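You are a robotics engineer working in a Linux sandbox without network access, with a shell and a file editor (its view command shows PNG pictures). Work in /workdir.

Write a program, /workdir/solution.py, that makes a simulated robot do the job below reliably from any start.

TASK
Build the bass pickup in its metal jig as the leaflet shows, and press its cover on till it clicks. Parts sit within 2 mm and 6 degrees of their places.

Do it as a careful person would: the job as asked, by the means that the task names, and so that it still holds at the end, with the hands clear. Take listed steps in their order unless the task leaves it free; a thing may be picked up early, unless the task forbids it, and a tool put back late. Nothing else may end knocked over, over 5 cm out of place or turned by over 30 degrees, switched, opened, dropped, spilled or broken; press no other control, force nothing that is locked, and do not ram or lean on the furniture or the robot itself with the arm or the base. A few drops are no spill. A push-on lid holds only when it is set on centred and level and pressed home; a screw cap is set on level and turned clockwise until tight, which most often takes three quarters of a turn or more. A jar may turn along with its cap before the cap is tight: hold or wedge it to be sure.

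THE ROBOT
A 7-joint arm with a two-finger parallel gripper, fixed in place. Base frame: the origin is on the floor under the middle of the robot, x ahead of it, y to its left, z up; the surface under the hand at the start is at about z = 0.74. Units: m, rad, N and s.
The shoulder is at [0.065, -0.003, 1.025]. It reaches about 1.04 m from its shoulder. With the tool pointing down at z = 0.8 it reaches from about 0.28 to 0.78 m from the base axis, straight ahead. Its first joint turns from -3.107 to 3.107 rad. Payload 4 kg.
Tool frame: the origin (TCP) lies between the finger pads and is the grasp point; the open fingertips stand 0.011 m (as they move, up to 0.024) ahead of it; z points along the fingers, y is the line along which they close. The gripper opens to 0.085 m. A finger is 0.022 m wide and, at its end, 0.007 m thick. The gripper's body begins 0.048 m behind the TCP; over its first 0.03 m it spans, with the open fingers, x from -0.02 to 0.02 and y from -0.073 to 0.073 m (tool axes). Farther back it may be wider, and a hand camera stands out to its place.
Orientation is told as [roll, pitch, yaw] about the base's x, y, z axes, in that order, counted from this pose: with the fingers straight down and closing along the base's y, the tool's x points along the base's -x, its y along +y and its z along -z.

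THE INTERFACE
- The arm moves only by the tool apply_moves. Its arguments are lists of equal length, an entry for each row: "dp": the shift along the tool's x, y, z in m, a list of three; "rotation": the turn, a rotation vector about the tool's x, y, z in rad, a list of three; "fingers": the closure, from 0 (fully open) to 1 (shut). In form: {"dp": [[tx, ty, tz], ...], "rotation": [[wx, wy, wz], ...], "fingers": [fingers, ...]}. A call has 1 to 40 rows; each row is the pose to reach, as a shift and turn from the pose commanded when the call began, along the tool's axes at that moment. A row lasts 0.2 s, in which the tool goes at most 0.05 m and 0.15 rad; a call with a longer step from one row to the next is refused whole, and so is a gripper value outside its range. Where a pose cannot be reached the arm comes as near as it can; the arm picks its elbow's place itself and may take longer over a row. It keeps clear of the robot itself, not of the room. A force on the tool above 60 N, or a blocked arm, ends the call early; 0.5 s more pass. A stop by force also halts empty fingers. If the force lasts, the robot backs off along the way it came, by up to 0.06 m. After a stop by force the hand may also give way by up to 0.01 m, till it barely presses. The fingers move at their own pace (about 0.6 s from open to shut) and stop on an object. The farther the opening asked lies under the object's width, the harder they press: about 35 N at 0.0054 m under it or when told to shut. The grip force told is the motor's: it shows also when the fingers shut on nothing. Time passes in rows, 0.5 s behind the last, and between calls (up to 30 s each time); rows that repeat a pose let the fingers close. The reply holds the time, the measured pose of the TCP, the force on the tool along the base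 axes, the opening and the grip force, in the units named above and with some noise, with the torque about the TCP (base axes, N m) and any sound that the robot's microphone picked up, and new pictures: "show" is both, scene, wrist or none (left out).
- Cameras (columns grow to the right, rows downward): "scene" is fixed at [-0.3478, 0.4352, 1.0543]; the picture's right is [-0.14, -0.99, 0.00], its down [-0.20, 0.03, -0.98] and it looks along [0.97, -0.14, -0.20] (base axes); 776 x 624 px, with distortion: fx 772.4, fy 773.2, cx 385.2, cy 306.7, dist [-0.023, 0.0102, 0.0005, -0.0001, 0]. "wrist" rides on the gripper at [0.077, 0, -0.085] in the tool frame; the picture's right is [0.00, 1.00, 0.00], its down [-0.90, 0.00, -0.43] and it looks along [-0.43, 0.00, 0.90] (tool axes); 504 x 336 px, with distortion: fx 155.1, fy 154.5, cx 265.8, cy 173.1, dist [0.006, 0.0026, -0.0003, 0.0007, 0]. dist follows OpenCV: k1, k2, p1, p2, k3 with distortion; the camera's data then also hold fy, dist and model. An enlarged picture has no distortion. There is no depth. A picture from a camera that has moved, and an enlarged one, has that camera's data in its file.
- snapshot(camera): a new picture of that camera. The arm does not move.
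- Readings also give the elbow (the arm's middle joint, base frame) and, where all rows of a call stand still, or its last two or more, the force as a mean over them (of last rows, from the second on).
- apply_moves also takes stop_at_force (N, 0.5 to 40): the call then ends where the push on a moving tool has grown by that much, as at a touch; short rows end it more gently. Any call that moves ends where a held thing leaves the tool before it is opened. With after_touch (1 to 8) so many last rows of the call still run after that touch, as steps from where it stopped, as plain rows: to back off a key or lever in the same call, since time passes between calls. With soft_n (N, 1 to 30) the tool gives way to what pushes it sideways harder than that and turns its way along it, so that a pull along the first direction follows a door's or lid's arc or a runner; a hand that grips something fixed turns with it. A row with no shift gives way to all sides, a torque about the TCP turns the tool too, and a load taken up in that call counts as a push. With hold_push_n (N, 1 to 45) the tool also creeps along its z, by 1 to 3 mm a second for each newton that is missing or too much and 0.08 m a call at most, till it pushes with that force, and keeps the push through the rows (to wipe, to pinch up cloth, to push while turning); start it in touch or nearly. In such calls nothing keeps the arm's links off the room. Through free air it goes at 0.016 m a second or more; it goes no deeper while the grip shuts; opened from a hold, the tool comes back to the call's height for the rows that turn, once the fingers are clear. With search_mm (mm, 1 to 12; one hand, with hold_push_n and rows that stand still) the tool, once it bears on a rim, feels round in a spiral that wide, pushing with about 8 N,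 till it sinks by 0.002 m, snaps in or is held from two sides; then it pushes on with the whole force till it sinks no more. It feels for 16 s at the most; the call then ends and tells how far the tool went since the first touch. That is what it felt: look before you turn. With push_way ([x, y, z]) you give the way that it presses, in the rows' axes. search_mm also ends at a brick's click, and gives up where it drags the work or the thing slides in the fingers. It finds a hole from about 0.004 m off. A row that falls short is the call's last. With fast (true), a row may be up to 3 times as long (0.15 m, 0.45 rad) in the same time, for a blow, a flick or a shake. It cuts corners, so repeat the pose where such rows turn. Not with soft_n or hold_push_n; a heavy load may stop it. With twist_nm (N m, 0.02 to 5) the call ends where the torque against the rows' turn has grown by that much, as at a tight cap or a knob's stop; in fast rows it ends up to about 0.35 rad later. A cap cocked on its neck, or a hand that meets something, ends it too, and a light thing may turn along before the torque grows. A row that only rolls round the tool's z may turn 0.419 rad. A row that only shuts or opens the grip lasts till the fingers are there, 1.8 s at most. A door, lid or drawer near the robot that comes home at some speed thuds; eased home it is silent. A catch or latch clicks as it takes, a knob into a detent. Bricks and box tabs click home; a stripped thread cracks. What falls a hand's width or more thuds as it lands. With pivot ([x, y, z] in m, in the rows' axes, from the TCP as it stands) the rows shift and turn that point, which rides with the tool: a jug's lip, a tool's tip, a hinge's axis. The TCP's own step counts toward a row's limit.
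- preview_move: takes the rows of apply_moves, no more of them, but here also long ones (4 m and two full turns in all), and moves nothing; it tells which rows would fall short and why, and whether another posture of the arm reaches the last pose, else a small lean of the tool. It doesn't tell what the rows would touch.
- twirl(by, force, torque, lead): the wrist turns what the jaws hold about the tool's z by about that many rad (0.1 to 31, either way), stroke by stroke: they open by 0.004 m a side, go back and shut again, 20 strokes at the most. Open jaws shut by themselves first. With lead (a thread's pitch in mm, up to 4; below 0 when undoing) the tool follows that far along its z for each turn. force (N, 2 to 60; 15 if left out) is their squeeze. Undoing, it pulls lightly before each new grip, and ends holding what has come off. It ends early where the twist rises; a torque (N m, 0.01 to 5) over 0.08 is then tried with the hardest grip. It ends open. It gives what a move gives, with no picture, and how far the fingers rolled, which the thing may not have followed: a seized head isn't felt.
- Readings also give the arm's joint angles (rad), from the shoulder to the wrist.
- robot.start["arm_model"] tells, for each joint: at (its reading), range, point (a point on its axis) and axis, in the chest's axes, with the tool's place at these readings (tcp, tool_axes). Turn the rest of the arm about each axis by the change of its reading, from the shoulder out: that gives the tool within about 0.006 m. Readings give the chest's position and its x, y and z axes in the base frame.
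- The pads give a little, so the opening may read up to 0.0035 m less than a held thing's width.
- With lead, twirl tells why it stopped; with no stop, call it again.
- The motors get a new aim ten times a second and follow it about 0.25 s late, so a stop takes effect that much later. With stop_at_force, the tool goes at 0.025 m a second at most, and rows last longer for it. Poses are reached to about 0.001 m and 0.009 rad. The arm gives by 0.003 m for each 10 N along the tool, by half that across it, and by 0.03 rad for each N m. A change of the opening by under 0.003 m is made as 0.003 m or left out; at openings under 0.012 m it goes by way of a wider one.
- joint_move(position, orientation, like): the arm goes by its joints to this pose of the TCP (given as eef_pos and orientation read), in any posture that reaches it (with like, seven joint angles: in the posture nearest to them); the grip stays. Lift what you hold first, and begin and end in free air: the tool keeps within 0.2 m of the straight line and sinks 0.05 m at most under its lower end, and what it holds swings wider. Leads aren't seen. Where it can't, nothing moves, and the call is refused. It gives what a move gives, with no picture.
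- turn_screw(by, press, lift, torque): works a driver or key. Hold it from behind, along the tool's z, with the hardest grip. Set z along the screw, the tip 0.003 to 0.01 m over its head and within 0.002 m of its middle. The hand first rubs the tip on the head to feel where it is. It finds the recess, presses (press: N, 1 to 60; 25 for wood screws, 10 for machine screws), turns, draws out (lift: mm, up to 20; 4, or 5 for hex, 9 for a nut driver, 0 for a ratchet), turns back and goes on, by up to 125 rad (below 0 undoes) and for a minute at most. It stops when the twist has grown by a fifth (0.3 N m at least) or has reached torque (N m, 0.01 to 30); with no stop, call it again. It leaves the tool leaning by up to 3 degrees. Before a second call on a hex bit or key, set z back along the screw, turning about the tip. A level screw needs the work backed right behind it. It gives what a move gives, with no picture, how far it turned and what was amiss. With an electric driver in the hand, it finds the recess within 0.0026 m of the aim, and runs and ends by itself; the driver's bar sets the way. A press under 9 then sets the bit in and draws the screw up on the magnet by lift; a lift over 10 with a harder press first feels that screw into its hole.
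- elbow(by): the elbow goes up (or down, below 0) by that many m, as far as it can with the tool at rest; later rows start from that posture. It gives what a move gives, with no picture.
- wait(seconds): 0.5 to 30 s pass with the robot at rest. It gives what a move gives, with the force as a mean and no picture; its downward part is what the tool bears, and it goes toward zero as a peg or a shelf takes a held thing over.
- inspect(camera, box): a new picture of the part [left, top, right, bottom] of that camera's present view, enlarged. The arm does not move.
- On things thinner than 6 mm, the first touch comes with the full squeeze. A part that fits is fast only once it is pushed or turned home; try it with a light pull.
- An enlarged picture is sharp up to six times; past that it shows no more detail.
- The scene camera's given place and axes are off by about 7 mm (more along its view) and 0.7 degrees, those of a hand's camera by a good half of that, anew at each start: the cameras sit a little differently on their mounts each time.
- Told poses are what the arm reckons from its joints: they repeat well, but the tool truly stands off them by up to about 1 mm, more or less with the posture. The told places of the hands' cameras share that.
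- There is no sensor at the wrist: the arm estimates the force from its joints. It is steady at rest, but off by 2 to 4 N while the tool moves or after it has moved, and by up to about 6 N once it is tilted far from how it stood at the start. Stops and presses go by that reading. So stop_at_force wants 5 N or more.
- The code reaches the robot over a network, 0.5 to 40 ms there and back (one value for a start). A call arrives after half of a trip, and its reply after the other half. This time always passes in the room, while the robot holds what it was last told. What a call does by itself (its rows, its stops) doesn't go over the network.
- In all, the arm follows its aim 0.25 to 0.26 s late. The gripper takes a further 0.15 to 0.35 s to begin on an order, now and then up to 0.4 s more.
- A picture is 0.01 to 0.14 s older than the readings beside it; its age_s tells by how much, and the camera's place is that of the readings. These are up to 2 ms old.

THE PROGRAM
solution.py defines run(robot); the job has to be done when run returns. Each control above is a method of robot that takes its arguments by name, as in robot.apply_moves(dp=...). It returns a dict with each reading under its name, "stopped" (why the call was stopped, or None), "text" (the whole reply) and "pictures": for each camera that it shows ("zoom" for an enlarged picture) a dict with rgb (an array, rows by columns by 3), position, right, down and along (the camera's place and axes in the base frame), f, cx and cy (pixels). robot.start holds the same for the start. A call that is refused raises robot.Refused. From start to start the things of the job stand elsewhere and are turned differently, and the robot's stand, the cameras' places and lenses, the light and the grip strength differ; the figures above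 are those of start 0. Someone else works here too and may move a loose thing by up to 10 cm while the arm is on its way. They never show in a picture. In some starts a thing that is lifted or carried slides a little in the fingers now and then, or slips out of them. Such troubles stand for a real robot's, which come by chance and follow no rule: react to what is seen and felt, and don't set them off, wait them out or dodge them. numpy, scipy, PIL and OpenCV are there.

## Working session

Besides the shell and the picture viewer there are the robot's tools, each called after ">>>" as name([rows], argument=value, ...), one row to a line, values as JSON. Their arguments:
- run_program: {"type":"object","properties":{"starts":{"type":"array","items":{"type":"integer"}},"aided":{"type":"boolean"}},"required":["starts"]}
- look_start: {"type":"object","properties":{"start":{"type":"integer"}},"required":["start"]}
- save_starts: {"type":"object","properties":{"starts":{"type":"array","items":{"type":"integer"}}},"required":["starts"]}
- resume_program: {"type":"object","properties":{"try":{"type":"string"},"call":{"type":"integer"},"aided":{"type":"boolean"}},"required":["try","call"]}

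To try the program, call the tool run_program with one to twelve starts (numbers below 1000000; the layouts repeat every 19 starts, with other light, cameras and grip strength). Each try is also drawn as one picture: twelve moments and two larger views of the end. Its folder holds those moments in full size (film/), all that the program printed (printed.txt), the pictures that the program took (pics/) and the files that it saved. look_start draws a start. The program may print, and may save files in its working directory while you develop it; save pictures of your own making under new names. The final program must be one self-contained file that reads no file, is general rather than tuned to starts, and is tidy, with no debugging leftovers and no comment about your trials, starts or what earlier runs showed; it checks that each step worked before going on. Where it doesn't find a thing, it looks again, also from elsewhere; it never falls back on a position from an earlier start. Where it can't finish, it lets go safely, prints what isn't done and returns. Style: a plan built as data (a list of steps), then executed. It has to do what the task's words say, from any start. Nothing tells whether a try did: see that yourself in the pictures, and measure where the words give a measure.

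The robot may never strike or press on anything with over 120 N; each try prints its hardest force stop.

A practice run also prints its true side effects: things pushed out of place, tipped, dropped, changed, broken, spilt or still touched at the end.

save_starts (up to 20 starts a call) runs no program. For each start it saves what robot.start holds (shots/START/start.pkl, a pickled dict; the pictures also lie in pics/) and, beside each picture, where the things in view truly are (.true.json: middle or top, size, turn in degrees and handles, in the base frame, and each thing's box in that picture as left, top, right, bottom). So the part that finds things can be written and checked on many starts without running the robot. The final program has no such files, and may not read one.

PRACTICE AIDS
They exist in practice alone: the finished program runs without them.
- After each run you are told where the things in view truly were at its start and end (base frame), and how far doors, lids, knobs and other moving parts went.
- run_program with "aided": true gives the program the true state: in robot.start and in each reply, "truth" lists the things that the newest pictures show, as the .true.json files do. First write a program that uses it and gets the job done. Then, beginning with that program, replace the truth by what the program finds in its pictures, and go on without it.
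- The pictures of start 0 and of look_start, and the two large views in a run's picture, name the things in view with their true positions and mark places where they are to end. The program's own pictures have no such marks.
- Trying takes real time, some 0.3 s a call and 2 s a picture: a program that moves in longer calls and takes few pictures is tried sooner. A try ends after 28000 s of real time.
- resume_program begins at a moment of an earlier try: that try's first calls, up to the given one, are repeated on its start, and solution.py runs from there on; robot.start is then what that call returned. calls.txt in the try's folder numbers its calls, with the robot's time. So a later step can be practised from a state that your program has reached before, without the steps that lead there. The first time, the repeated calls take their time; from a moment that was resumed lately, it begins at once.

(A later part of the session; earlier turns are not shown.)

```bash
cd /workdir && cat dev/src/c_*.py dev/src/f_*.py
```

```text
# ---------------------------------------------------------------- the arm

SHOULDER = np.array([0.06, 0.0, 1.025])
WRIST_BEHIND_TCP = 0.3095
REACH = 0.72
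ROLL_LIMIT = 2.9


def posture(tool):
    """A tool pose as place, lean and yaw; the yaw is counted as the last joint would wind to it."""
    axis = np.cross([0, 0, -1.0], tool[:3, 2])
    lean = axis / np.sinc(slant(tool) / np.pi)
    yaw = heading(frame(turn=-lean) @ tool @ FINGERS_DOWN)
    return np.r_[tool[:3, 3], lean[:2], neutral_yaw(tool) + wrap(yaw - neutral_yaw(tool))]


def from_posture(p):
    return frame(p[:3], (p[3], p[4], 0)) @ spin(p[5]) @ FINGERS_DOWN


def wrist_centre(tool):
    return carry(tool, (0, 0, -WRIST_BEHIND_TCP))


def neutral_yaw(tool):
    """The yaw at which the last joint is in the middle of its range, with the tool at this place."""
    x, y, _ = wrist_centre(tool) - SHOULDER
    return np.arctan2(y, x) - np.pi


def reachable(tool, roll_limit=ROLL_LIMIT):
    return (0.25 < norm(wrist_centre(tool) - SHOULDER) < REACH
            and abs(posture(tool)[5] - neutral_yaw(tool)) < roll_limit)


def within_reach(tool):
    """The tool at the same place, leaning outward as far as the arm needs to get there."""
    x, y, _ = tool[:3, 3] - SHOULDER
    for lean in np.arange(0, 46, 2) * DEG:
        leaning = frame(tool[:3, 3], lean * np.array([y, -x, 0]) / np.hypot(x, y)) @ frame(-tool[:3, 3]) @ tool
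        if norm(wrist_centre(leaning) - SHOULDER) < REACH - 0.004:
            break
    return leaning


def at_height(tool, z):
    return rise(z - tool[2, 3]) @ tool


def between(start, end, stride, turn=0.12):
    """Evenly spaced tool poses from one to another, without the first."""
    a, b = posture(start), posture(end)
    count = int(max(norm((b - a)[:3]) / stride, (norm((b - a)[3:5]) + abs((b - a)[5])) / turn)) + 1
    return [from_posture(a + (b - a) * (i + 1) / count) for i in range(count)]


def path(stations, stride):
    """The rows that lead from the first of some tool poses through the others, with a pause at each."""
    return [row for a, b in zip(stations, stations[1:]) for row in between(a, b, stride) + [b]]


class Arm:
    """Moves the hand and takes pictures with its camera."""

    def __init__(self, robot):
        self.robot = robot
        self.asked = FULL_OPENING               # the opening that the fingers go to in every move
        self.heard = []
        self.take_readings(robot.start)
        self.aim = self.pose                    # the commanded pose, from which a call's rows count
        self.lens = robot.start["pictures"]["wrist"]
        self.mount = inv(self.pose) @ told_pose(self.lens)

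    def take_readings(self, reply):
        turn = Rotation.from_euler("xyz", reply["orientation"]).as_rotvec()
        self.pose = frame(reply["eef_pos"], turn) @ FINGERS_DOWN
        self.opening = max(reply["width"], 0.0)
        self.force = np.array(reply["wrist_force"])
        self.stopped = reply["stopped"]
        if "heard" in reply:
            self.heard.append(str(reply["heard"]))

    def send(self, rows, in_touch=False, **options):
        """Goes through tool poses, one to a row, till the last one or a stop."""
        for first in range(0, len(rows), 40):
            batch = rows[first:first + 40]
            moves = np.array([to_vector(inv(self.aim) @ row) for row in batch])
            reply = self.robot.apply_moves(dp=moves[:, :3].tolist(), rotation=moves[:, 3:].tolist(),
                                           fingers=[1 - float(self.asked) / FULL_OPENING] * len(moves), **options)
            self.take_readings(reply)
            lag = to_vector(inv(batch[-1]) @ self.pose)
            strayed = not in_touch and (norm(lag[:3]) > 2.5 * MM or norm(lag[3:]) > DEG)
            if self.stopped or strayed or "now the measured one" in reply["text"]:
                self.aim = self.pose
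                return
            self.aim = batch[-1] if in_touch else batch[-1] @ to_pose(lag / 5)

    def move(self, *stations, stride=0.025, **options):
        self.send(path([self.aim, *stations], stride), **options)

    def feel_for_hole(self):
        self.send([self.aim] * 3, hold_push_n=8, search_mm=3)
        self.aim = self.pose

    def set_opening(self, opening):
        self.asked = min(opening, FULL_OPENING)
        self.send([self.aim] * 3, in_touch=True)

    def look(self, points=None):
        """A picture that just takes in the points, or else the whole view."""
        full = np.array(self.lens["rgb"].shape[1::-1], float)
        low, high = np.zeros(2), full
        if points is not None:
            seen = carry(inv(self.pose @ self.mount), points)
            pixels = self.lens["f"] * seen[:, :2] / np.maximum(seen[:, 2:], 0.01) + [self.lens["cx"], self.lens["cy"]]
            low, high = np.clip(pixels.min(0), 0, full), np.clip(pixels.max(0), 0, full)
        size = full * np.clip(((high - low + 6) / full).max(), 1 / 6, 1)
        corner = np.clip((low + high - size) / 2, 0, full - size)
        reply = self.robot.inspect(camera="wrist", box=[int(edge) for edge in (*corner, *(corner + size))])
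        return Picture(reply["pictures"]["zoom"], self)



# ---------------------------------------------------------------- choosing a grasp

CARRY_HEIGHT = 0.052


@dataclass
class Grasp:
    thing: Thing
    tool: np.ndarray        # the tool's pose as the fingers shut
    grip: np.ndarray        # the thing's pose in the tool's frame
    width: float
    opening: float
    cost: float
    square: bool            # whether the pads lie flat on the faces by which it goes into the jig


@functools.cache
def ways_to_grasp(shape):
    """Every way for the hand to come at a shape, each with its cost, the plainest first."""
    yaws, rolls = (range(0, 360, 15), [0]) if shape is POLE else ((0, 180), range(-16, 17, 4))
    ways = [(4 * bool(rank) + abs(slide) / (hold.slide + MM) * 2.5 + abs(pitch) / 5 + 2 * (abs(pitch) > 8 or roll != 0) + abs(roll) / 2 + (12 - spare) / 3,
             hold, yaw * DEG, slide, pitch * DEG, roll * DEG, spare * MM)
            for rank, hold in enumerate(shape.holds) for yaw in yaws for slide in {hold.slide * k / 2 for k in range(-2, 3, 1 + (shape is POLE))}
            for pitch in range(-40, 41, 8) for roll in rolls for spare in (12, 6)]
    return sorted(ways, key=lambda way: way[0])


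def fingertip_height(thing, hold, tool, spare, around):
    """How much higher than the tool pose the fingers have to be, and how near they then come to other things.

    They must clear the table and the part's other faces, and both still reach down over the pinched ones."""
    boxes = np.vstack([hand_boxes(hold.width + spare), hand_boxes(hold.width + 4 * MM)[5:]])
    tips = [carry(inv(thing.pose) @ tool, corners(tip))[:, 2].min() for tip in boxes[[5, 8, 11, 14]]]
    own = skins([thing])
    lowest, highest = max(1.2 * MM - min(tips), hold.height - min(tips) - 0.004), hold.top - 2.5 * MM - max(tips[2:])
    for height in np.arange(max(lowest, min(0, highest - MM)), highest, MM):
        if hand_gap(boxes, rise(height) @ tool, own) > 0.6 * MM:
            gap = hand_gap(boxes, rise(height) @ tool, around)
            if gap > MM:
                return height, gap
    return None


def best_grasp(thing, others, room, wanted_yaw, failed, ceiling=np.inf):
    """The plainest way to take a thing that keeps the hand clear of the others and of the room, or None.

    Tool poses like those that have failed are shunned."""
    around = skins(others)
    around = around[norm(around - thing.pose[:3, 3], axis=1) < 0.15]
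    best = None
    for cost, hold, yaw, slide, pitch, roll, spare in ways_to_grasp(thing.shape):
        if cost >= ceiling:
            break
        part = thing.pose @ spin(yaw)
        pinch = part @ frame((slide, 0, hold.height)) @ hold.pose
        fingers = frame(turn=(0, pitch, 0)) @ rise(tip_reach(hold.width)) @ FINGERS_DOWN
        tool = pinch @ frame(turn=(roll, 0, 0)) @ fingers
        if not reachable(rise(CARRY_HEIGHT + 0.004) @ tool, ROLL_LIMIT - 0.15):
            continue
        cost += 0.4 * abs(posture(tool)[5] - wanted_yaw) + 4 * (not reachable(tool, ROLL_LIMIT - 0.4))
        cost += 6 * sum(apart(tool, other) < 0.015 and norm(to_vector(inv(other) @ tool)[3:]) < 0.3 for other in failed)
        if cost >= ceiling:
            continue
        hand = carry(tool, hand_points(hold.width + spare))
        leeway = min(room.clearance(hand + [0, 0, h]) for h in (0, CARRY_HEIGHT / 2, CARRY_HEIGHT))
        found = leeway > 3 * MM and fingertip_height(Thing(thing.shape, part), hold, tool, spare, around)
        if found:
            height, gap = found
            cost += max(0, 0.02 - leeway) / 0.004 + max(0, 0.004 - gap) / MM + max(0, height) / 0.0015
            if cost < ceiling:
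                tool, square = rise(height) @ tool, roll == 0 and hold is thing.shape.holds[0]
                best, ceiling = Grasp(thing, tool, inv(tool) @ part, hold.width, hold.width + spare, cost, square), cost
    return best
```

```bash
cd /workdir && cat dev/src/e_*.py
```

```text
# ---------------------------------------------------------------- the mat and the space over it

TABLE_ABOUT = 0.74
OVER_EVERYTHING = 0.31
CELL = 0.01


class Mat:
    """The green work mat. Its frame lies in the middle of its front edge, y pointing away from the robot."""

    def __init__(self, overviews, z):
        tints = np.concatenate([picture.tint[picture.tint > 0.12] for picture in overviews])
        if len(tints) < 1500:
            raise Trouble("the work mat is not in view")
        self.least_tint, self.z = np.median(tints) - 0.15, z
        spots = np.vstack([p.on_plane(np.argwhere(self.largest_piece(p))[::3, ::-1], z) for p in overviews])
        self.middle = spots.mean(0)
        angle = cv2.minAreaRect(spots[:, :2].astype(np.float32))[2] * DEG
        away = np.arctan2(self.middle[1], self.middle[0]) - np.pi / 2
        turn = spin(away + wrap(4 * (angle - away)) / 4)
        low, high = np.percentile(carry(inv(turn), spots), [0.05, 99.95], axis=0)
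        self.pose = turn @ frame(((low[0] + high[0]) / 2, low[1], z))
        self.half_width, self.depth = (high[0] - low[0]) / 2, high[1] - low[1]

    def green(self, picture):
        return picture.tint > self.least_tint

    def largest_piece(self, picture):
        pieces, _ = ndimage.label(ndimage.binary_opening(self.green(picture), iterations=2))
        return pieces == np.bincount(pieces[pieces > 0], minlength=2).argmax()

    def margin(self, points):
        """How far points lie inside the mat's edges."""
        x, y, _ = np.moveaxis(carry(inv(self.pose), points), -1, 0)
        return np.minimum(self.half_width - abs(x), np.minimum(y, self.depth - y))

    def at(self, x, y, height=0.0):
        return self.pose @ frame((x, y, height))


class Room:
    """The space that the hand may use: wherever the camera has seen through to the mat, and straight
    above the open mat, clear of whatever stands beside or behind it."""

    def __init__(self, mat, overviews, things):
        self.corner = mat.at(-mat.half_width - 0.1, -0.3)
        ticks = [np.arange(0, span, CELL) for span in (2 * mat.half_width + 0.2, mat.depth + 0.4, 0.42)]
        cells = carry(self.corner, np.stack(np.meshgrid(*ticks, indexing="ij"), -1))
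        seen = np.zeros(cells.shape[:3], bool)
        for picture in overviews:
            covered = mat.largest_piece(picture) | picture.silhouettes(things, 3 * MM)
            seen |= picture.sample(ndimage.binary_fill_holes(ndimage.binary_closing(covered, disc(4))), cells)
        x, y, _ = np.moveaxis(carry(inv(mat.pose), cells[:, :, 0]), -1, 0)
        abreast = abs(x) < mat.half_width
        open_mat = np.logical_and.accumulate(seen[:, :, 0] | (abreast & (y < 0.025)), axis=1)
        from_side = ndimage.distance_transform_edt(open_mat, sampling=(CELL, 1.0))
        free = seen | (from_side[:, :, None] > np.minimum(0.055, 5 * ticks[2] ** 2))     # things overhang only higher up
        rim = ndimage.binary_dilation(open_mat, np.ones((7, 1))) & (abs(abs(x) - mat.half_width) < 0.02)
        free |= rim[:, :, None] & (ticks[2] < 0.055)
        free |= (abreast & (y < mat.depth))[:, :, None] & (ticks[2] > OVER_EVERYTHING - 0.04)
        self.distance = (ndimage.distance_transform_edt(free) - ndimage.distance_transform_edt(~free)) * CELL

    def clearance(self, points):
        cells = carry(inv(self.corner), points).T / CELL
        return ndimage.map_coordinates(self.distance, cells, order=1, mode="nearest").min() - CELL / 2


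# ---------------------------------------------------------------- finding things

SEARCH_CELL = 1.25 * MM
LEAST_QUALITY = {JIG: 0.35, BLOCK: 0.5, COVER: 0.5, BASEPLATE: 0.38, BOBBIN: 0.5, BAR: 0.66, POLE: 0.55}
LOOSE_SHAPES = (BLOCK, COVER, BASEPLATE, BOBBIN, BAR, POLE)


def outline_matches(picture, shape, z, where, count):
    """The likeliest level poses of a shape with its foot at z and its middle within a mask of the picture."""
    top = z + shape.outline[0, 2]
    spots = picture.on_plane(np.argwhere(where)[:, ::-1], top)
    if not len(spots):
        return []
    reach = norm(shape.outline[:, :2], axis=1).max() + 4 * SEARCH_CELL
    low, high = spots.min(0) - reach, spots.max(0) + reach
    x, y = np.meshgrid(np.arange(low[0], high[0], SEARCH_CELL), np.arange(low[1], high[1], SEARCH_CELL))
    grid = np.stack([x, y, 0 * x + top], -1)
    blur = max(0.1, 0.4 * SEARCH_CELL / picture.pixel_size(frame(spots.mean(0))))
    flat = cv2.remap(cv2.GaussianBlur(picture.tones, (0, 0), blur), picture.project(grid).astype(np.float32), None,
                     cv2.INTER_LINEAR, borderMode=cv2.BORDER_REPLICATE)
    gx, gy = slopes(flat)
    field = ((gy - 1j * gx) ** 2).sum(2)                # edge directions, doubled so that signs drop out
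    field = ndimage.gaussian_filter(field / (abs(field) + 0.25 ** 2), 0.7).ravel()
    inside = picture.sample(where, grid)
    inside &= (grid[..., :2] > low[:2] + reach - MM).all(2) & (grid[..., :2] < high[:2] - reach + MM).all(2)
    cells = np.flatnonzero(inside)
    if not len(cells):
        return []
    outline = shape.outline[::len(shape.outline) // 48 + 1]
    yaws = np.arange(0, np.pi, 2 * SEARCH_CELL / reach) if shape is not POLE else [0.0]
    scores = []
    for yaw in yaws:
        steps = np.rint(carry(spin(yaw), outline[:, :3])[:, :2] / SEARCH_CELL).astype(int) @ [1, x.shape[1]]
        ways = ((outline[:, 3] + 1j * outline[:, 4]) * np.exp(1j * yaw)) ** 2
        scores.append((field[cells[:, None] + steps] @ ways.conj().astype(field.dtype)).real / len(outline))
    score, best_yaw, places = np.max(scores, 0), np.argmax(scores, 0), grid.reshape(-1, 3)[cells]
    poses = []
    while len(poses) < count and score.max() > 0.2:
        i = score.argmax()
        poses.append(frame((*places[i, :2], z), (0, 0, yaws[best_yaw[i]])))
        score[norm(places - places[i], axis=1) < 8 * MM] = 0
    return poses


def beside_outline(picture, thing, offset):
    """The points in view that lie this far outside a thing's outline."""
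    outline = thing.shape.outline
    points = carry(thing.pose, outline[:, :3] + offset * np.cross(outline[:, 3:], [0, 0, 1.0]))
    return points[picture.shows(points)]


def mean_at(picture, image, points):
    return picture.sample(image, points).sum() / max(1, len(points))


def in_view(picture, thing):
    return picture.shows(carry(thing.pose, thing.shape.outline[:, :3])).mean()


def pole_fit(picture, guess, leeway, blockers=()):
    """Fits an upright pole, turned to face the camera as its close-up drawing does."""
    away = guess[:2, 3] - picture.camera[:2, 3]
    guess = frame(guess[:3, 3], (0, 0, np.arctan2(away[1], away[0])))
    edges = POLE_TOP if picture.pixel_size(guess) < 0.55 * MM else POLE.edges
    guess = best_guess(picture, edges, shifted(guess, 1.5 * leeway[0], leeway[0] / 2), 0.3 * MM, blockers)
    return fit([picture], edges, guess, leeway, blockers=blockers)


def fit_held(picture, part):
    """Fits a part that is in the fingers, where it can have slid along the pads or turned between them."""
    edges = POLE_IN_HAND if part.shape is POLE else part.shape.edges
    pose, quality = fit([picture], edges, part.pose, slack(1, 1, 0.3, 0.5, 0.7, 0.5), COARSE[2:])
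    if quality < 0.55:
        pinch = picture.tool @ rise(0.018)
        slides = [pinch @ frame((x * MM, 0, z * MM), (0, pitch * DEG, 0)) @ inv(pinch) @ part.pose
                  for x in range(-8, 9) for z in np.arange(-4.5, 9.1, 1.5) for pitch in range(-15, 16, 5)]
        guess = best_guess(picture, edges, slides, 0.6 * MM)
        slid = fit([picture], edges, guess, slack(1, 1, 1.5, 1, 4, 1), COARSE[2:])
        dbg('  slid', sv(inv(part.pose) @ pose), round(quality, 2), '->', sv(inv(part.pose) @ slid[0]), round(slid[1], 2))  #DBG
        if slid[1] > quality + 0.08:
            return slid
    return pose, quality


def confirm(picture, mat, shape, guess, known=(), height_doubt=0.5):
    """The thing that stands on the mat near a guessed pose, if the picture bears it out: by its edges,
    by the mat all round it and none within it, and by its being dark if it should be."""
    if shape is POLE:
        pose, quality = pole_fit(picture, guess, slack(1, 1, 0, 0, 0, 0))
    else:
        guess = best_guess(picture, shape.edges, shifted(guess, 3 * MM, 1.5 * MM), 0.8 * MM)
        pose, quality = fit([picture], shape.edges, guess, slack(2, 2, height_doubt, 0, 0, 3), COARSE[1:])
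    thing, green, light = Thing(shape, pose), mat.green(picture), picture.tones[..., 0]
    inside, outside = beside_outline(picture, thing, -2 * MM), beside_outline(picture, thing, 4 * MM)
    outside = outside[~picture.sample(picture.silhouettes([*known, thing], MM) & ~green, outside)]
    ends = picture.agreement(pose, shape.outline[abs(shape.outline[:, 4]) > 0.7]).mean()
    good = (quality > LEAST_QUALITY[shape] and in_view(picture, thing) > 0.7
            and mean_at(picture, green, inside) < 0.25 and mean_at(picture, green, outside) > 0.35)
    if shape in (BAR, BOBBIN):
        good = good and ends > 0.25 and mean_at(picture, light, inside) < 1.5 * mean_at(picture, light, outside)
    if shape is BAR:
        good = good and mean_at(picture, green, outside) > 0.6
    TRACE.append((shape.name, pose, quality, mean_at(picture, green, inside), mean_at(picture, green, outside), in_view(picture, thing), mean_at(picture, light, inside) / (1e-6 + mean_at(picture, light, outside)), ends, good))  #DBG
    return thing if good else None


def gone(picture, mat, thing):
    """Whether the picture shows the bare mat where a thing was."""
    inside = beside_outline(picture, thing, -2.5 * MM)
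    return len(inside) > len(thing.shape.outline) / 3 and mean_at(picture, mat.green(picture), inside) > 0.5


TRACE = []  #DBG


def unexplained(picture, mat, things):
    """The pixels over the mat that show neither the mat, the hand nor one of the things."""
    odd = ~mat.green(picture) & ~picture.silhouettes(things, 1.5 * MM)
    spots = picture.on_plane(np.argwhere(odd)[:, ::-1], mat.z + 0.015)
    odd[odd] = (mat.margin(spots) > -0.012) & picture.shows(spots)
    return odd


def poles_in_holes(picture, bobbin):
    """The poles that stand in a loose bobbin's holes."""
    poles = []
    for x in COLUMNS:
        guess = bobbin.pose @ frame((x * MM, 0, 0))
        if picture.pixel_size(guess) < 0.7 * MM:
            pose, quality = pole_fit(picture, guess, slack(0.4, 0.4, 0, 0, 0, 0), [bobbin])
            top, rim = beside_outline(picture, Thing(POLE, pose), -2 * MM), beside_outline(picture, bobbin, -2 * MM)
            brightness = mean_at(picture, picture.tones[..., 0], top) / (1e-6 + mean_at(picture, picture.tones[..., 0], rim))
            TRACE.append(("pole in hole", pose, quality, 0, 1, 1, brightness, 1, quality > LEAST_QUALITY[POLE] and brightness > 1.1))  #DBG
            if quality > LEAST_QUALITY[POLE] and brightness > 1.1:
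                poles.append(Thing(POLE, pose))
    return poles


def detect(picture, mat, known):
    """The loose things that a picture shows on the mat, apart from the known ones."""
    found = []
    odd = unexplained(picture, mat, known)
    pixel = picture.pixel_size(frame(picture.on_plane(picture.size[None] / 2, mat.z)[0]))
    pieces, _ = ndimage.label(ndimage.binary_opening(mat.green(picture), iterations=2))
    open_mat = (pieces > 0) & (np.bincount(pieces.ravel())[pieces] * pixel ** 2 > 0.015 ** 2)    # not just through a hole
    from_mat = ndimage.distance_transform_edt(~open_mat) * pixel
    odd |= (pieces > 0) & ~open_mat & ~picture.silhouettes(known, 1.5 * MM)
    for shape in LOOSE_SHAPES:
        where = odd & (from_mat > shape.size[1] / 4) & (from_mat < shape.size[1] + 0.01)
        for guess in outline_matches(picture, shape, mat.z, where, 12 if shape is POLE else 4):
            if picture.sample(odd, carry(guess, shape.outline[:, :3] * [0.8, 0.8, 1])).mean() > 0.5:
                thing = confirm(picture, mat, shape, guess, known + found)
                if thing:
                    found += [thing] + (poles_in_holes(picture, thing) if shape is BOBBIN else [])
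                    odd &= ~picture.silhouettes([thing], 1.5 * MM)
    return found


def find_jig(pictures, mat):
    """The jig, at whatever height the table turns out to be; its x axis runs to the robot's right."""
    for offset, picture in itertools.product((0, 0.012, -0.012), pictures):
        where = unexplained(picture, mat, []) & (ndimage.distance_transform_edt(~mat.green(picture)) > 20)
        for guess in outline_matches(picture, JIG, mat.z + offset, where, 2):
            jig = confirm(picture, mat, JIG, guess, height_doubt=8)
            if jig and in_view(picture, jig) > 0.9:
                yaw = heading(mat.pose) + wrap(2 * (heading(jig.pose) - heading(mat.pose))) / 2
                return Thing(JIG, frame((*jig.pose[:2, 3], mat.z), (0, 0, yaw)))
    raise Trouble("the jig is not in view")
```

```bash
cd /workdir && cat dev/src/g_*.py
```

```text
# ---------------------------------------------------------------- the job

RELEASE = 4 * MM
SEATED_WITHIN = 1.4 * MM


@dataclass
class Seat:
    """Where a part goes: its place on the part that guides it, and from how high above that it is guided."""
    name: str
    shape: Shape
    guide: str
    place: tuple
    lead_in: float

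    def on(self, guide_pose):
        return guide_pose @ frame(np.array(self.place) * MM)


class Builder:
    """Keeps track of what is where, and carries out the steps of the plan."""

    def __init__(self, robot):
        self.arm = Arm(robot)
        self.mat = self.room = None
        self.built = {}             # the jig and the parts in it, by name
        self.loose = []             # the things on the mat
        self.held = None            # the grasp of the part in the hand
        self.failed = []            # tool poses from which a part could not be seen or taken
        self.touch_bias = 0.0       # how much higher seated parts feel than they look
        self.searches = 0

    @property
    def jig(self):
        return self.built["the jig"]

    def standing(self, but=None):
        return [thing for thing in [*self.built.values(), *self.loose] if thing is not but]

    def in_hand(self):
        return Thing(self.held.thing.shape, self.arm.pose @ self.held.grip)

    # ------------------------------------------------------------ moving

    def mind_grip(self):
        if self.held and (self.arm.opening < self.held.width - 4 * MM or "left the tool" in str(self.arm.stopped)):
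            name, self.held = self.held.thing.shape.name, None
            raise Trouble(f"the {name} left the fingers")

    def go(self, *stations, **options):
        """A move through free air."""
        self.arm.move(*stations, **options)
        self.mind_grip()
        if self.arm.stopped or norm(self.arm.pose[:3, 3] - stations[-1][:3, 3]) > 4 * MM:
            raise Trouble(f"the arm fell short of its aim ({self.arm.stopped or 'it was not stopped'})")

    def lower_to(self, tool):
        """Goes slowly, and no farther than a light touch. Gives how far above its aim the tool has stayed."""
        self.arm.move(tool, stride=0.004, stop_at_force=10)
        self.mind_grip()
        return self.arm.pose[2, 3] - tool[2, 3]

    def body(self):
        """Points on the hand and on what it holds, in the tool's frame."""
        if not self.held:
            return hand_points(self.arm.asked)
        return np.vstack([hand_points(self.held.width), carry(self.held.grip, self.held.thing.shape.skin)])

    def lifted(self, tool):
        """The tool pose, raised till the hand and its load are over all that stands on the mat."""
        return rise(max(0.0, self.mat.z + CARRY_HEIGHT - carry(tool, self.body())[:, 2].min())) @ tool

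    def lift(self):
        self.go(self.lifted(self.arm.aim), stride=0.01)

    def leeway(self, tools):
        body = self.body()
        return min(self.room.clearance(carry(tool, body)) if reachable(tool) else -1.0 for tool in tools)

    def travel(self, goal, opening=0.0):
        """Goes to a tool pose, or above it, by the shortest of a few routes that keeps clear of the room.

        Given an opening, the fingers narrow to it as they leave, or widen to it once they are there."""
        self.arm.asked = min(self.arm.asked, opening or FULL_OPENING)
        start, end = self.lifted(self.arm.aim), self.lifted(goal)
        hub = self.mat.at(0, 0.12)[:2, 3]
        ways = [[], [frame((*(hub - tool[:2, 3]), 0)) @ tool for tool in (start, end)],
                [within_reach(at_height(tool, self.mat.z + OVER_EVERYTHING)) for tool in (start, end)]]
        ways += [ways[1][:1], ways[1][1:]]
        enough = min(0.02, self.leeway([start, end]) - 0.004)
        rated = [min(enough, self.leeway(path([start, *way, end], 0.02))) for way in ways]
        dbg('travel', np.round(rated, 3))  #DBG
        if max(rated) < min(0.0, enough):
            raise Trouble("there is no clear way for the hand")
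        first = [start] if start[2, 3] > self.arm.aim[2, 3] + MM else []
        self.go(*first, *ways[int(np.argmax(rated))], end)
        if opening > self.arm.asked:
            self.arm.set_opening(opening)

    # ------------------------------------------------------------ looking over the mat

    def station(self, x, y, yaw):
        return within_reach(self.mat.at(x, y, OVER_EVERYTHING) @ spin(yaw * DEG) @ FINGERS_DOWN)

    def tiles(self, rows):
        """Enlarged pictures of the mat, from left to right along some rows."""
        cross = np.array([[-0.19, 0, 0], [0.19, 0, 0], [0, -0.12, 0], [0, 0.12, 0]])
        return [self.arm.look(carry(self.mat.at(0.62 * side * self.mat.half_width, y), cross))
                for y in rows for side in (0, -1, 1)]

    def survey(self):
        """Finds the mat, the jig and the parts, calibrates the camera, and learns where the hand may go."""
        height = TABLE_ABOUT + OVER_EVERYTHING
        self.go(at_height(self.arm.aim, height))
        overviews = [self.arm.look()]
        for _ in range(2):
            x, y, _ = Mat(overviews, TABLE_ABOUT).middle
            self.go(within_reach(frame((x, y, height), (0, 0, np.arctan2(y, x) - np.pi)) @ frame((0.06, 0, 0)) @ FINGERS_DOWN))
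            overviews.append(self.arm.look())
        self.mat, tiles = Mat(overviews, TABLE_ABOUT), []
        side = self.mat.half_width
        for x, y, yaw, rows in ((0, 0, -90, [0.07]), (0.07 - side, 0.19, 0, []),
                                (0, 0.25, -90, [0.19, 0.33]), (side - 0.125, 0.19, -180, [])):
            self.go(self.station(x, y, yaw))
            overviews.append(self.arm.look())
            tiles += self.tiles(rows)
        self.mat = Mat(overviews, TABLE_ABOUT)
        self.built["the jig"] = find_jig(tiles[3:] + tiles[:3], self.mat)
        self.room = Room(self.mat, overviews, [self.jig])
        calibrate(self.arm, self.jig, self.views_of_jig() + [tile for tile in tiles if in_view(tile, self.jig) > 0.6])
        self.mat = Mat(overviews, self.jig.pose[2, 3])
        for tile in tiles:
            self.notice(tile)
        self.room = Room(self.mat, overviews, self.standing())
        dbg('survey', sv(self.jig.pose), [t.shape.name[:3] for t in self.loose], keep=self)  #DBG

    def views_of_jig(self):
        pictures = []
        for yaw, lean_x, lean_y in ((-180, 0, 0), (-180, 0, 20), (-180, 20, 0), (-90, 20, 0),
                                    (-90, 0, 0), (0, 20, 0), (0, 0, -20), (0, 0, 0)):
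            lean = frame((0, 0, 0.02), (lean_x * DEG, lean_y * DEG, 0))
            tool = within_reach(self.jig.pose @ lean @ spin(yaw * DEG) @ frame((0.025, 0, 0.09)) @ FINGERS_DOWN)
            if self.leeway([tool]) > 0.01:
                self.travel(tool)
                pictures.append(self.arm.look(self.jig.corners(0.01)))
        return pictures

    def notice(self, picture):
        """Brings the list of loose things up to date with a picture."""
        seen = detect(picture, self.mat, list(self.built.values()))
        self.loose = seen + [old for old in self.loose if not gone(picture, self.mat, old) and not twin(old, seen)]
        return seen

    def search(self):
        """Looks the mat over again, from other places each time."""
        self.searches += 1
        shift = (0.06, -0.09, 0.0)[self.searches % 3]
        for y, rows in ((0.03, [0.07]), (0.22, [0.19, 0.33])):
            self.travel(self.station(shift, y, -90), FULL_OPENING)
            for tile in self.tiles(rows):
                self.notice(tile)

    # ------------------------------------------------------------ picking up and putting aside

    def grasp_for(self, thing, without=None, ceiling=np.inf):
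        others = [other for other in self.standing(but=thing) if other is not without]
        if thing.shape is BOBBIN and any(other.shape is POLE and thing.gap([other.pose[:3, 3]]) < MM for other in others):
            return None
        return best_grasp(thing, others, self.room, heading(self.jig.pose), self.failed, ceiling)

    def choose(self, shape):
        """The grasp to go for next: of a part of this shape, or else of a part that hems one in."""
        parts = [thing for thing in self.loose if thing.shape is shape]
        for ceiling in (3, 8, np.inf):
            grasps = list(filter(None, (self.grasp_for(part, ceiling=ceiling) for part in parts)))
            if grasps:
                return min(grasps, key=lambda grasp: grasp.cost)
        in_the_way = (other for part in parts for other in self.loose if other is not part and other.shape.holds
                      and part.gap(skins([other])) < 0.03 and self.grasp_for(part, without=other))
        return next(filter(None, map(self.grasp_for, in_the_way)), None)

    def fetch(self, shape):
        """Picks up a part of this shape, after a fresh look at it and at what stands around it."""
        for _ in range(8):
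            grasp = self.choose(shape)
            if not grasp:
                self.search()
                continue
            self.failed.append(grasp.tool)
            self.travel(grasp.tool, grasp.opening)
            thing = twin(grasp.thing, self.notice(self.arm.look(grasp.thing.corners(0.04))))
            dbg('look', grasp.thing.shape.name, sv(grasp.thing.pose), thing and sv(inv(grasp.thing.pose) @ thing.pose)[:2])  #DBG
            if not thing:
                self.loose = [other for other in self.loose if other is not grasp.thing]
                continue
            self.failed.pop()
            grasp = self.grasp_for(thing)
            if grasp:
                self.pick(grasp)
                if thing.shape is shape:
                    return
                self.put_aside()
        raise Trouble(f"no {shape.name} is where the hand can take it")

    def pick(self, grasp):
        dbg('pick', sv(grasp.grip), 'cost', round(grasp.cost, 1), 'open', round(grasp.opening / MM), 'slant', round(slant(grasp.tool) / DEG))  #DBG
        self.failed.append(grasp.tool)
        self.travel(grasp.tool, grasp.opening)
        self.go(rise(0.026) @ grasp.tool, stride=0.012)
        if self.lower_to(grasp.tool) > 2 * MM:
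            raise Trouble(f"the fingers met something over the {grasp.thing.shape.name}")
        grasp.grip = frame(to_vector(inv(self.arm.pose) @ grasp.tool)[:3] * [1, 0, 1]) @ grasp.grip
        self.arm.set_opening(0)
        dbg('shut', round(self.arm.opening / MM, 1), self.arm.force, sv(inv(grasp.tool) @ self.arm.pose))  #DBG
        if abs(self.arm.opening - grasp.width) > 3.5 * MM:
            self.arm.set_opening(grasp.opening)
            raise Trouble(f"the fingers did not close on the {grasp.thing.shape.name}")
        self.failed.pop()
        self.held = grasp
        self.loose = [thing for thing in self.loose if thing is not grasp.thing]
        self.lift()

    def measure_grip(self, picture):
        """Finds how the part now sits in the fingers."""
        pose, quality = fit_held(picture, self.in_hand())
        dbg('held', sv(inv(self.in_hand().pose) @ pose), round(quality, 2))  #DBG
        if quality < 0.3:
            raise Trouble(f"the {self.held.thing.shape.name} cannot be made out in the fingers")
        self.held.grip = inv(picture.tool) @ pose

    def free_spot(self):
        """The nearest pose on the mat where the held part can be put down and taken again from straight above."""
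        around, shape = skins(self.standing()), self.held.thing.shape
        spots = [self.mat.at(x, y) @ spin(yaw * DEG) for x in np.arange(-0.26, 0.27, 0.02)
                 for y in np.arange(0.05, 0.3, 0.02) for yaw in (0, -180, -90)]
        for spot in sorted(spots, key=lambda spot: apart(spot, self.arm.pose)):
            tools = [spot @ inv(self.held.grip), spot @ rise(0.03) @ FINGERS_DOWN]
            if Thing(shape, spot).gap(around) > 0.028 and self.leeway(tools + [self.lifted(tool) for tool in tools]) > 0.02:
                return spot
        raise Trouble("there is no free spot on the mat")

    def put_aside(self):
        """Puts the held part down on the mat, with the hand leaning against it as when it was taken."""
        spot = self.free_spot()
        self.travel(spot @ inv(self.held.grip))
        self.go(rise(0.03) @ spot @ inv(self.held.grip), stride=0.012)
        short = self.lower_to(rise(-0.5 * MM) @ spot @ inv(self.held.grip))
        dbg('aside', sv(spot), round(short / MM, 1), self.arm.force)  #DBG
        self.loose.append(Thing(self.held.thing.shape, spot))
        self.release(8 * MM)
        self.lift()

    def release(self, spare):
        width, self.held = self.held.width, None
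        self.arm.set_opening(width + spare)

    # ------------------------------------------------------------ setting parts in

    def register(self, picture, seat, part):
        """Finds the guiding part in a picture, and gives the seat's pose on it."""
        guide = self.built[seat.guide]
        blockers = [part] + [thing for thing in self.built.values() if thing is not guide]
        pose, quality = fit([picture], guide.shape.edges, guide.pose, slack(0.7, 0.7, 0.1, 0, 0, 0.4), COARSE[2:], blockers)
        dbg('guide', sv(inv(guide.pose) @ pose), round(quality, 2))  #DBG
        return seat.on(pose if quality > 0.3 else guide.pose)

    def release_height(self, seat):
        """How near its seat the fingers can bring the held part; None if that is not well within its guide."""
        tool = seat.on(self.built[seat.guide].pose) @ inv(self.held.grip)
        boxes = np.vstack([hand_boxes(self.held.width), hand_boxes(self.held.width + RELEASE)])
        around = skins(self.built.values())
        if self.held.square and slant(tool) < 14 * DEG and self.leeway([tool, self.lifted(tool)]) > 0:
            for height in np.arange(0, (seat.lead_in - 1.9) * MM, 0.5 * MM):
                if hand_gap(boxes, rise(height) @ tool, around) > 0.35 * MM:
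                    return height
        return None

    def line_up(self, seat):
        """Brings the held part to just above its guide, as the pictures show both. Gives the seat's pose."""
        goal = seat.on(self.built[seat.guide].pose)
        self.travel(goal @ inv(self.held.grip))
        for look in range(4):
            mouth = Thing(seat.shape, rise(seat.lead_in * MM - seat.shape.size[2] / 2) @ goal)
            picture = self.arm.look(np.vstack([self.in_hand().corners(0.004), mouth.corners(0.012)]))
            self.measure_grip(picture)
            goal = self.register(picture, seat, self.in_hand())
            dbg('off', sv(inv(goal) @ self.in_hand().pose))  #DBG
            if look and apart(goal, self.in_hand().pose) < 1.2 * MM:
                break
            self.go(rise((seat.lead_in + 2.5) * MM) @ goal @ inv(self.held.grip), stride=0.008)
        return goal

    def insert(self, seat):
        goal = self.line_up(seat)
        height, tool = self.release_height(seat), goal @ inv(self.held.grip)
        if height is None:
            raise Trouble(f"{seat.name} has shifted too far in the fingers")
        for level in sorted({max(height, (seat.lead_in - 3.5) * MM), height}, reverse=True):
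            short = self.lower_to(rise(level) @ tool)
            dbg('lower', round(level / MM, 1), 'short', round(short / MM, 1), sv(inv(goal) @ self.in_hand().pose)[:2], self.arm.force, self.arm.stopped)  #DBG
            if short > 1.3 * MM:
                self.arm.feel_for_hole()
                self.mind_grip()
                dbg('felt', sv(inv(goal) @ self.in_hand().pose), self.arm.force, self.arm.stopped)  #DBG
                break
        if self.arm.pose[2, 3] - tool[2, 3] > height + 1.3 * MM:
            raise Trouble(f"{seat.name} does not go in")
        self.release(RELEASE)
        self.go(rise(seat.shape.size[2] + 0.004) @ self.arm.aim, stride=0.008)
        return goal

    def fingertips_on(self, thing):
        """The tool pose at which the shut fingertips just touch the middle of a part."""
        return thing.pose @ rise(thing.shape.size[2] + tip_reach(0)) @ FINGERS_DOWN

    def pat(self, thing):
        """Presses lightly on a part. Gives how much higher than expected its top is."""
        tool = self.fingertips_on(thing)
        self.arm.set_opening(0)
        self.lower_to(rise(2 * MM) @ tool)
        self.arm.move(rise(-4 * MM) @ tool, stride=0.002, in_touch=True)
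        excess = self.arm.pose[2, 3] - tool[2, 3] - self.touch_bias
        if abs(excess) < SEATED_WITHIN:
            self.touch_bias += excess / 2
        dbg('pat', round(excess / MM, 2), self.arm.force)  #DBG
        self.go(rise(excess + 0.012) @ tool, stride=0.006)
        return excess

    def check_seated(self, seat, goal):
        """Gives the part as it sits, if the picture and a touch agree that it is in its seat."""
        part = Thing(seat.shape, goal)
        picture = self.arm.look(part.corners(0.012))
        goal = self.register(picture, seat, part)
        if seat.shape is POLE:
            pose, quality = pole_fit(picture, goal, slack(0.3, 0.3, 1, 0, 0, 0), [self.built[seat.guide]])
            pose = frame(pose[:3, 3] - goal[:3, 3]) @ goal
        else:
            pose, quality = fit([picture], seat.shape.edges, goal, slack(1, 1, 2, 3, 2, 2), COARSE[1:])
        off = to_vector(inv(goal) @ pose)
        dbg('seated', sv(inv(goal) @ pose), round(quality, 2))  #DBG
        looks_right = quality > 0.3 and norm(off[:2]) < 1.8 * MM and abs(off[2]) < 2.2 * MM and norm(off[3:]) < 2.2 * DEG
        feels_right = seat.shape in (BASEPLATE, COVER) or abs(self.pat(part)) < SEATED_WITHIN
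        if feels_right and (looks_right or seat.shape is POLE):
            return Thing(seat.shape, part.pose @ frame((*off[:2], 0), (0, 0, off[5])))
        if quality > 0.3:
            self.take_back(Thing(seat.shape, pose))
        raise Trouble(f"{seat.name} is not in its seat")

    def take_back(self, part):
        grasp = self.grasp_for(part)
        if grasp:
            self.pick(grasp)

    def set_in(self, seat):
        if not self.held:
            self.fetch(seat.shape)
        if self.release_height(seat) is None:
            self.put_aside()
            self.fetch(seat.shape)
        self.built[seat.name] = self.check_seated(seat, self.insert(seat))

    def press_home(self, seat):
        """Presses on the middle of the cover, harder and harder, till it clicks."""
        if seat.name not in self.built:
            self.set_in(seat)
        tool = self.fingertips_on(self.built[seat.name])
        self.arm.set_opening(0)
        self.lower_to(rise(3 * MM) @ tool)
        self.arm.heard.clear()
        idle, give = self.arm.force, np.zeros(3)
        for depth in np.arange(0, 0.04, 2 * MM):
            push = self.arm.force - idle
            if self.arm.heard or self.arm.stopped or push[2] > 38:
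                break
            give[:2] += 0.3 * MM * push[:2] * (norm(push[:2]) > 1.5)    # so that the cover is not dragged sideways
            self.arm.move(frame(give - [0, 0, depth]) @ tool, stride=MM, in_touch=True)
            dbg('press', round(depth / MM), sv(inv(tool) @ self.arm.pose)[:3], self.arm.force - idle, self.arm.heard)  #DBG
        self.arm.move(rise(MM) @ self.arm.pose, stride=0.004, in_touch=True)
        self.go(rise(0.02) @ tool, stride=0.008)
        if not any("snap" in sound or "click" in sound for sound in self.arm.heard):
            self.take_back(self.built.pop(seat.name))
            raise Trouble("the cover has not clicked")

    def withdraw(self):
        self.travel(self.station(0, 0.1, -90), FULL_OPENING)

    def recover(self):
        """Gets the hand back into free air after a trouble."""
        if self.room:
            self.lift()

    def let_go(self):
        """Leaves the work with an empty hand."""
        if self.held:
            self.put_aside()
        if self.room:
            self.withdraw()


def twin(thing, others):
    """The one of the others that is the same thing, seen another time."""
    return next((o for o in others if o.shape is thing.shape and apart(o.pose, thing.pose) < 0.8 * thing.shape.size[1]), None)


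# ---------------------------------------------------------------- the plan

@dataclass
class Step:
    says: str
    action: object
    arguments: tuple = ()
    tries: int = 5


def make_plan():
    """The leaflet's steps. Each bobbin's poles go in from right to left, so that none hides the next hole."""
    seats = [Seat("the baseplate", BASEPLATE, "the jig", (0, 0, JIG_TOP), 4.5),
             Seat("the ferrite bar", BAR, "the baseplate", (0, 0, 2), 4),
             Seat("the rear bobbin", BOBBIN, "the baseplate", (0, ROW, 10), 12),
             Seat("the front bobbin", BOBBIN, "the baseplate", (0, -ROW, 10), 12)]
    seats += [Seat(f"pole {number} of {bobbin.name}", POLE, bobbin.name, (x, 0, -7.5), 19.5)
              for bobbin in seats[2:] for number, x in enumerate(reversed(COLUMNS), 1)]
    cover = Seat("the cover", COVER, "the jig", (0, 0, JIG_TOP + 4), 20)
    return ([Step("find the jig and the parts", Builder.survey, tries=3)]
            + [Step(f"set in {seat.name}", Builder.set_in, (seat,)) for seat in seats + [cover]]
            + [Step("press the cover till it clicks", Builder.press_home, (cover,)),
               Step("take the hand away", Builder.withdraw)])


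def carry_out(step, builder, troubles):
    for attempt in range(step.tries):
        try:
            if attempt:
                builder.recover()
            step.action(builder, *step.arguments)
            return True
        except troubles as trouble:
            print(f"Trying to {step.says}: {trouble}.")
    return False


def run(robot):
    builder, plan, troubles = Builder(robot), make_plan(), (Trouble, robot.Refused)
    for index, step in enumerate(plan):
        dbg('=====', step.says)  #DBG
        if not carry_out(step, builder, troubles):
            carry_out(Step("let go safely", Builder.let_go, tries=2), builder, troubles)
            print("Not done: " + "; ".join(left.says for left in plan[index:]) + ".")
            return
    print("The pickup is built and its cover has clicked.")
```

```bash
cd /workdir && cat dev/src/d_*.py dev/dbg.py dev/rp2.py dev/rp.py dev/pics.py dev/p1.py dev/lay.py; ls runs | tail -30; ls runs/015_start0
```

```text
# ---------------------------------------------------------------- calibration

MOUNT_LEEWAY = slack(4, 4, 9, 0.7, 0.7, 0.7)
READING_LEEWAY = slack(0.25, 0.25, 0.25, 0.05, 0.05, 0.05)


def calibrate(arm, jig, pictures):
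    """Finds the camera's true place on the hand, and the jig's, from several views of the jig."""
    views = []
    for picture in pictures:
        guess = best_guess(picture, JIG.edges, shifted(jig.pose, 16 * MM, 2 * MM, 20 * MM), MM)
        pose, quality = fit([picture], JIG.edges, guess, slack(2, 2, 3, 1, 1, 2), COARSE[1:])
        if quality > 0.35:
            views.append((picture, JIG.edges[picture.shows(carry(pose, JIG.edges[:, :3]))], inv(picture.camera) @ pose))
    if len(views) < 4:
        raise Trouble("the jig is not clear enough in the pictures")

    def unpack(x):
        mount, pose = arm.mount @ to_pose(x[:6]), jig.pose @ frame(x[6:9], (0, 0, x[9]))
        strays = x[10:].reshape(-1, 6)
        return mount, pose, [inv(view[0].tool @ to_pose(stray) @ mount) @ pose for view, stray in zip(views, strays)]

    leeway = np.r_[MOUNT_LEEWAY, np.ones(4), np.tile(READING_LEEWAY, len(views))]
    found, seen_from = np.zeros(len(leeway)), [view[2] for view in views]
    for scale, tolerance in ((0.3 * MM, 20 * MM), (0.4 * MM, 0.4 * MM), (0.25 * MM, 0.25 * MM), (0.2 * MM, 0.2 * MM)):
        matches = [picture.match(pose, edges, scale) for (picture, edges, _), pose in zip(views, seen_from)]

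        def residuals(x):
            errors, weights = zip(*(picture.misfit(pose, edges, matched, tolerance) for (picture, edges, _), pose, matched
                                    in zip(views, unpack(found + x)[2], matches)))
            return (np.r_[np.concatenate(errors) / EDGE_NOISE, (found + x) / leeway],
                    np.r_[np.concatenate(weights), np.ones(len(leeway))])

        found = found + least_squares(residuals, len(leeway), 3)
        seen_from = unpack(found)[2]
    print('strays',np.round(found[10:].reshape(-1,6)*1e3,2).tolist(), 'mount',np.round(found[:6]*1e3,2))  #DBG
    arm.mount, jig.pose, _ = unpack(found)



# ---- development harness
import pickle, traceback, builtins, time as _time
np.set_printoptions(precision=2, suppress=True, linewidth=200)
_LOG = dict(log=[], states=[], truth=[]); _OUT = []; _CALLS = [0]
def sv(T):
    v = to_vector(T); return np.r_[v[:3] / MM, v[3:] / DEG]
def dbg(*a, keep=None):
    _OUT.append(f'[{_CALLS[0]}/p{len(_LOG["log"])}] ' + ' '.join(str(x) for x in a))
    if keep is not None:
        _LOG.update(mount=keep.arm.mount, jig=keep.jig.pose, loose=[(t.shape.name, t.pose) for t in keep.loose])
def print(*a):
    dbg('PRINT', *a)
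    if not str(a[0]).startswith('strays'): builtins.print(*a)
_look = Arm.look
def _logged_look(self, points=None):
    p = _look(self, points); _CALLS[0] += 1
    _LOG['log'].append(dict(tag='over' if points is None else 'zoom', tool=p.tool, opening=p.opening, f=p.f, cx=p.centre[0] + .5, cy=p.centre[1] + .5, call=_CALLS[0]))
    _LOG.setdefault('m0', self.mount); _LOG['mount'] = self.mount
    return p
Arm.look = _logged_look
_take = Arm.take_readings
def _logged_take(self, reply):
    _take(self, reply); _CALLS[0] += hasattr(self, 'aim')
    if reply.get('stopped') or 'heard' in reply or 'short' in reply['text']: dbg('   !', reply.get('stopped'), reply.get('heard'), reply['text'][:300].split('time:')[0].replace('\n', ' | '))
    if 'truth' in reply: _LOG['truth'].append((_CALLS[0], reply['truth']))
Arm.take_readings = _logged_take
_run = run
def run(robot):
    t0 = _time.time()
    try: _run(robot)
    except Exception: dbg(traceback.format_exc()); builtins.print(traceback.format_exc()[-400:])
    finally:
        dbg('real time', round(_time.time() - t0), 'cpu', round(_time.process_time()))
        open('dbg.txt', 'w').write('\n'.join(_OUT) + '\n'); pickle.dump(_LOG, open('log.pkl', 'wb'))
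from rp import *
import solution
def load2(run):
    D=pickle.load(open(f'runs/{run}/log.pkl','rb')); a=FakeArm(); a.mount=D['mount']
    F=sorted(glob.glob(f'runs/{run}/pics/*_zoom.png'),key=lambda f:int(f.split('/')[-1].split('_')[0]))
    def pic(n):
        l=D['log'][n-1]; a.pose,a.opening=l['tool'],l['opening']; p=Picture({**l,'rgb':cv2.imread(F[n-1])[...,::-1].copy()},a); p.call=l['call']; return p
    over=[pic(i+1) for i,l in enumerate(D['log'][:16]) if l['tag']=='over']
    jig=Thing(JIG,D['jig']); return D,pic,Mat(over,jig.pose[2,3]),jig,over
def truth_at(D,call):
    tr=next((tr for c,tr in D['truth'] if c>call),[]); T=[]
    for t in (tr['things'] if isinstance(tr,dict) else tr):
        for n,S in NAMES.items():
            if n in t['name']: T.append(Thing(S,frame((*t['centre'][:2],t['foot_top_z'][0]),(0,0,(t['yaw']+90*(S is BLOCK))*DEG))))
    return T
import json,glob,pickle,sys,time
sys.path[:0]=['/workdir','/workdir/dev']
from solution import *
from mont import mont
np.set_printoptions(precision=2,suppress=True,linewidth=200)
def sv(T):
    v=to_vector(T); return np.r_[v[:3]/MM,v[3:]/DEG]
class FakeArm: pass
def shot(f):
    d=json.load(open(f[:-4]+'.json')); d['rgb']=cv2.imread(f)[...,::-1].copy(); return d
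def overlay(p,items,k=1.5):
    im=cv2.resize(p.rgb[...,::-1],None,fx=k,fy=k,interpolation=cv2.INTER_CUBIC)
    for edges,pose,bl in items:
        e=edges[p.shows(carry(pose,edges[:,:3]),bl)]
        if len(e)<2: continue
        for u,a in zip(p.project(carry(pose,e[:,:3])),p.agreement(pose,e)):
            cv2.circle(im,tuple(np.round((u*k+(k-1)/2)*16).astype(int)),14,(0,255,0) if a>.5 else (255,0,255),-1,cv2.LINE_AA,4)
    return im
NAMES={'baseplate':BASEPLATE,'ferrite':BAR,'bobbin':BOBBIN,'steel pole':POLE,'cover':COVER,'block':BLOCK}
def load(run):
    D=pickle.load(open(f'runs/{run}/log.pkl','rb')); a=FakeArm(); a.mount=D['mount']; P=[]
    for l,f in zip(D['log'],sorted(glob.glob(f'runs/{run}/pics/*_zoom.png'))):
        a.pose,a.opening=l['tool'],l['opening']; p=Picture({**l,'rgb':cv2.imread(f)[...,::-1].copy()},a); p.tag=l['tag']; P.append(p)
    T=[]
    for t in D.get('truth',[]):
        for n,S in NAMES.items():
            if n in t['name']:
                th=Thing(S,frame((*t['centre'][:2],.74),(0,0,(t['yaw']+90*(S is BLOCK))*DEG)))
                if not any(o.shape is S and apart(o.pose,th.pose)<.004 for o in T): T.append(th)
    return D,P,T
import sys,glob
sys.path.insert(0,'/workdir/dev')
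from mont import *
# usage: pics.py run:n,n,... [cols]
ims=[];lab=[]
for a in sys.argv[1:]:
    run,ns=a.split(':'); F=sorted(glob.glob(f'/workdir/runs/{run}/pics/*_zoom.png'),key=lambda f:int(f.split('/')[-1].split('_')[0]))
    for n in ns.split(','):
        ims.append(cv2.imread(F[int(n)-1])); lab.append(f'{run} p{n}')
mont(ims,min(len(ims),3 if len(ims)<=9 else 4),'/workdir/v/a.png',(504,336) if len(ims)<=9 else (420,280),lab)
from lay import *
class Open:
    def clearance(self,p): return 1
for s in map(int,sys.argv[1:]):
    L=layout(s)
    if not L: continue
    T,jig,U,_=L; room=Open(); t0=time.time()
    if s in (8,11):
        D,P,_T=load(f'013_start{s}'); over=[p for p in P if p.tag=='over']; mat=Mat(over,.74); room=Room(mat,over,T+[jig])
    out=[]
    for t in T:
        if not t.shape.holds: continue
        g=best_grasp(t,[o for o in T+[jig] if o is not t],room,-45*DEG,[])
        if not g: out.append(f'{t.shape.name[:4]}:NONE'); continue
        tip=(g.tool@rise(tip_reach(g.width)))[2,3]-.74
        if g.cost>2.5: out.append(f'{t.shape.name[:4]}:c{g.cost:.0f} sl{slant(g.tool)/DEG:.0f} p{slant(g.grip)/DEG:.0f} w{g.width/MM:.0f}+{(g.opening-g.width)/MM:.0f} tip{tip/MM:.1f} x{(inv(t.pose)@g.tool@rise(tip_reach(g.width)))[0,3]/MM:.0f}')
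    builtins.print(s,f'{time.time()-t0:.1f}s',' | '.join(out))
from rp import *
def layout(s):
    T=[]; other=[]
    src=[json.load(open(f))['things'] for f in glob.glob(f'shots/{s}/pics/*.true.json')]
    for f in glob.glob(f'runs/005_start{s}/log.pkl'): src.append(pickle.load(open(f,'rb'))[-1]['things'])
    for f in glob.glob(f'runs/013_start{s}/log.pkl'): src.append(pickle.load(open(f,'rb'))['truth'])
    for f in src:
        for t in f:
            for n,S in NAMES.items():
                if n in t['name']:
                    th=Thing(S,frame((*t['centre'][:2],.74),(0,0,(t['yaw']+90*(S is BLOCK))*DEG)))
                    if not any(o.shape is S and apart(o.pose,th.pose)<.004 for o in T): T.append(th)
                    break
            else: other.append(t)
    if not any(t.shape is BLOCK for t in T): return None
    b=[t for t in T if t.shape is BLOCK][0]; U=frame(b.pose[:3,3],(0,0,-45*DEG))
    return T,Thing(JIG,U@frame((-.156,.06,0))),U,other
if __name__=='__main__':
    ims=[]
    for s in range(19):
        if not layout(s): continue
        T,jig,U,other=layout(s); im=np.full((260,400,3),60,np.uint8); k=520
        def px(P): q=carry(inv(U),P); return np.c_[(q[:,0]+.47)*k,(.3-q[:,1])*k]
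        cv2.rectangle(im,(int(.035*k),int(.47*k)),(int(.728*k),0),(40,90,40),-1)
        for t in T+[jig]:
            cv2.fillConvexPoly(im,cv2.convexHull(np.rint(px(carry(t.pose,t.shape.outline[:,:3]))*16).astype(np.int32)),{BLOCK:(60,110,160),JIG:(150,150,150),POLE:(255,255,255),COVER:(180,230,240),BAR:(0,0,0),BOBBIN:(0,0,200),BASEPLATE:(0,200,220)}[t.shape],cv2.LINE_AA,4)
        for r in (.7,.75):
            a=np.linspace(0,2,60); cv2.polylines(im,[np.rint(px(np.c_[r*np.cos(a),r*np.sin(a),0*a+.74])).astype(np.int32)],False,(255,150,0))
        cv2.putText(im,f'{s} n={len(T)} p={sum(t.shape is POLE for t in T)}',(4,16),0,.5,(0,255,255)); ims.append(im)
    mont(ims,4,'v/a.png')
005_start0
005_start1
005_start2
005_start3
005_start4
005_start5
005_start6
005_start7
005_start8
005_start9
006_start4
007_start4
008_start4
009_start4
010_start4
011_start4
012_start4
013_start11
013_start8
014_start10
014_start4
014_start9
015_start0
015_start1
015_start11
015_start18
015_start2
015_start5
015_start7
015_start8
calls.txt
dbg.txt
film
film.png
log.pkl
pics
printed.txt
solution.py
```

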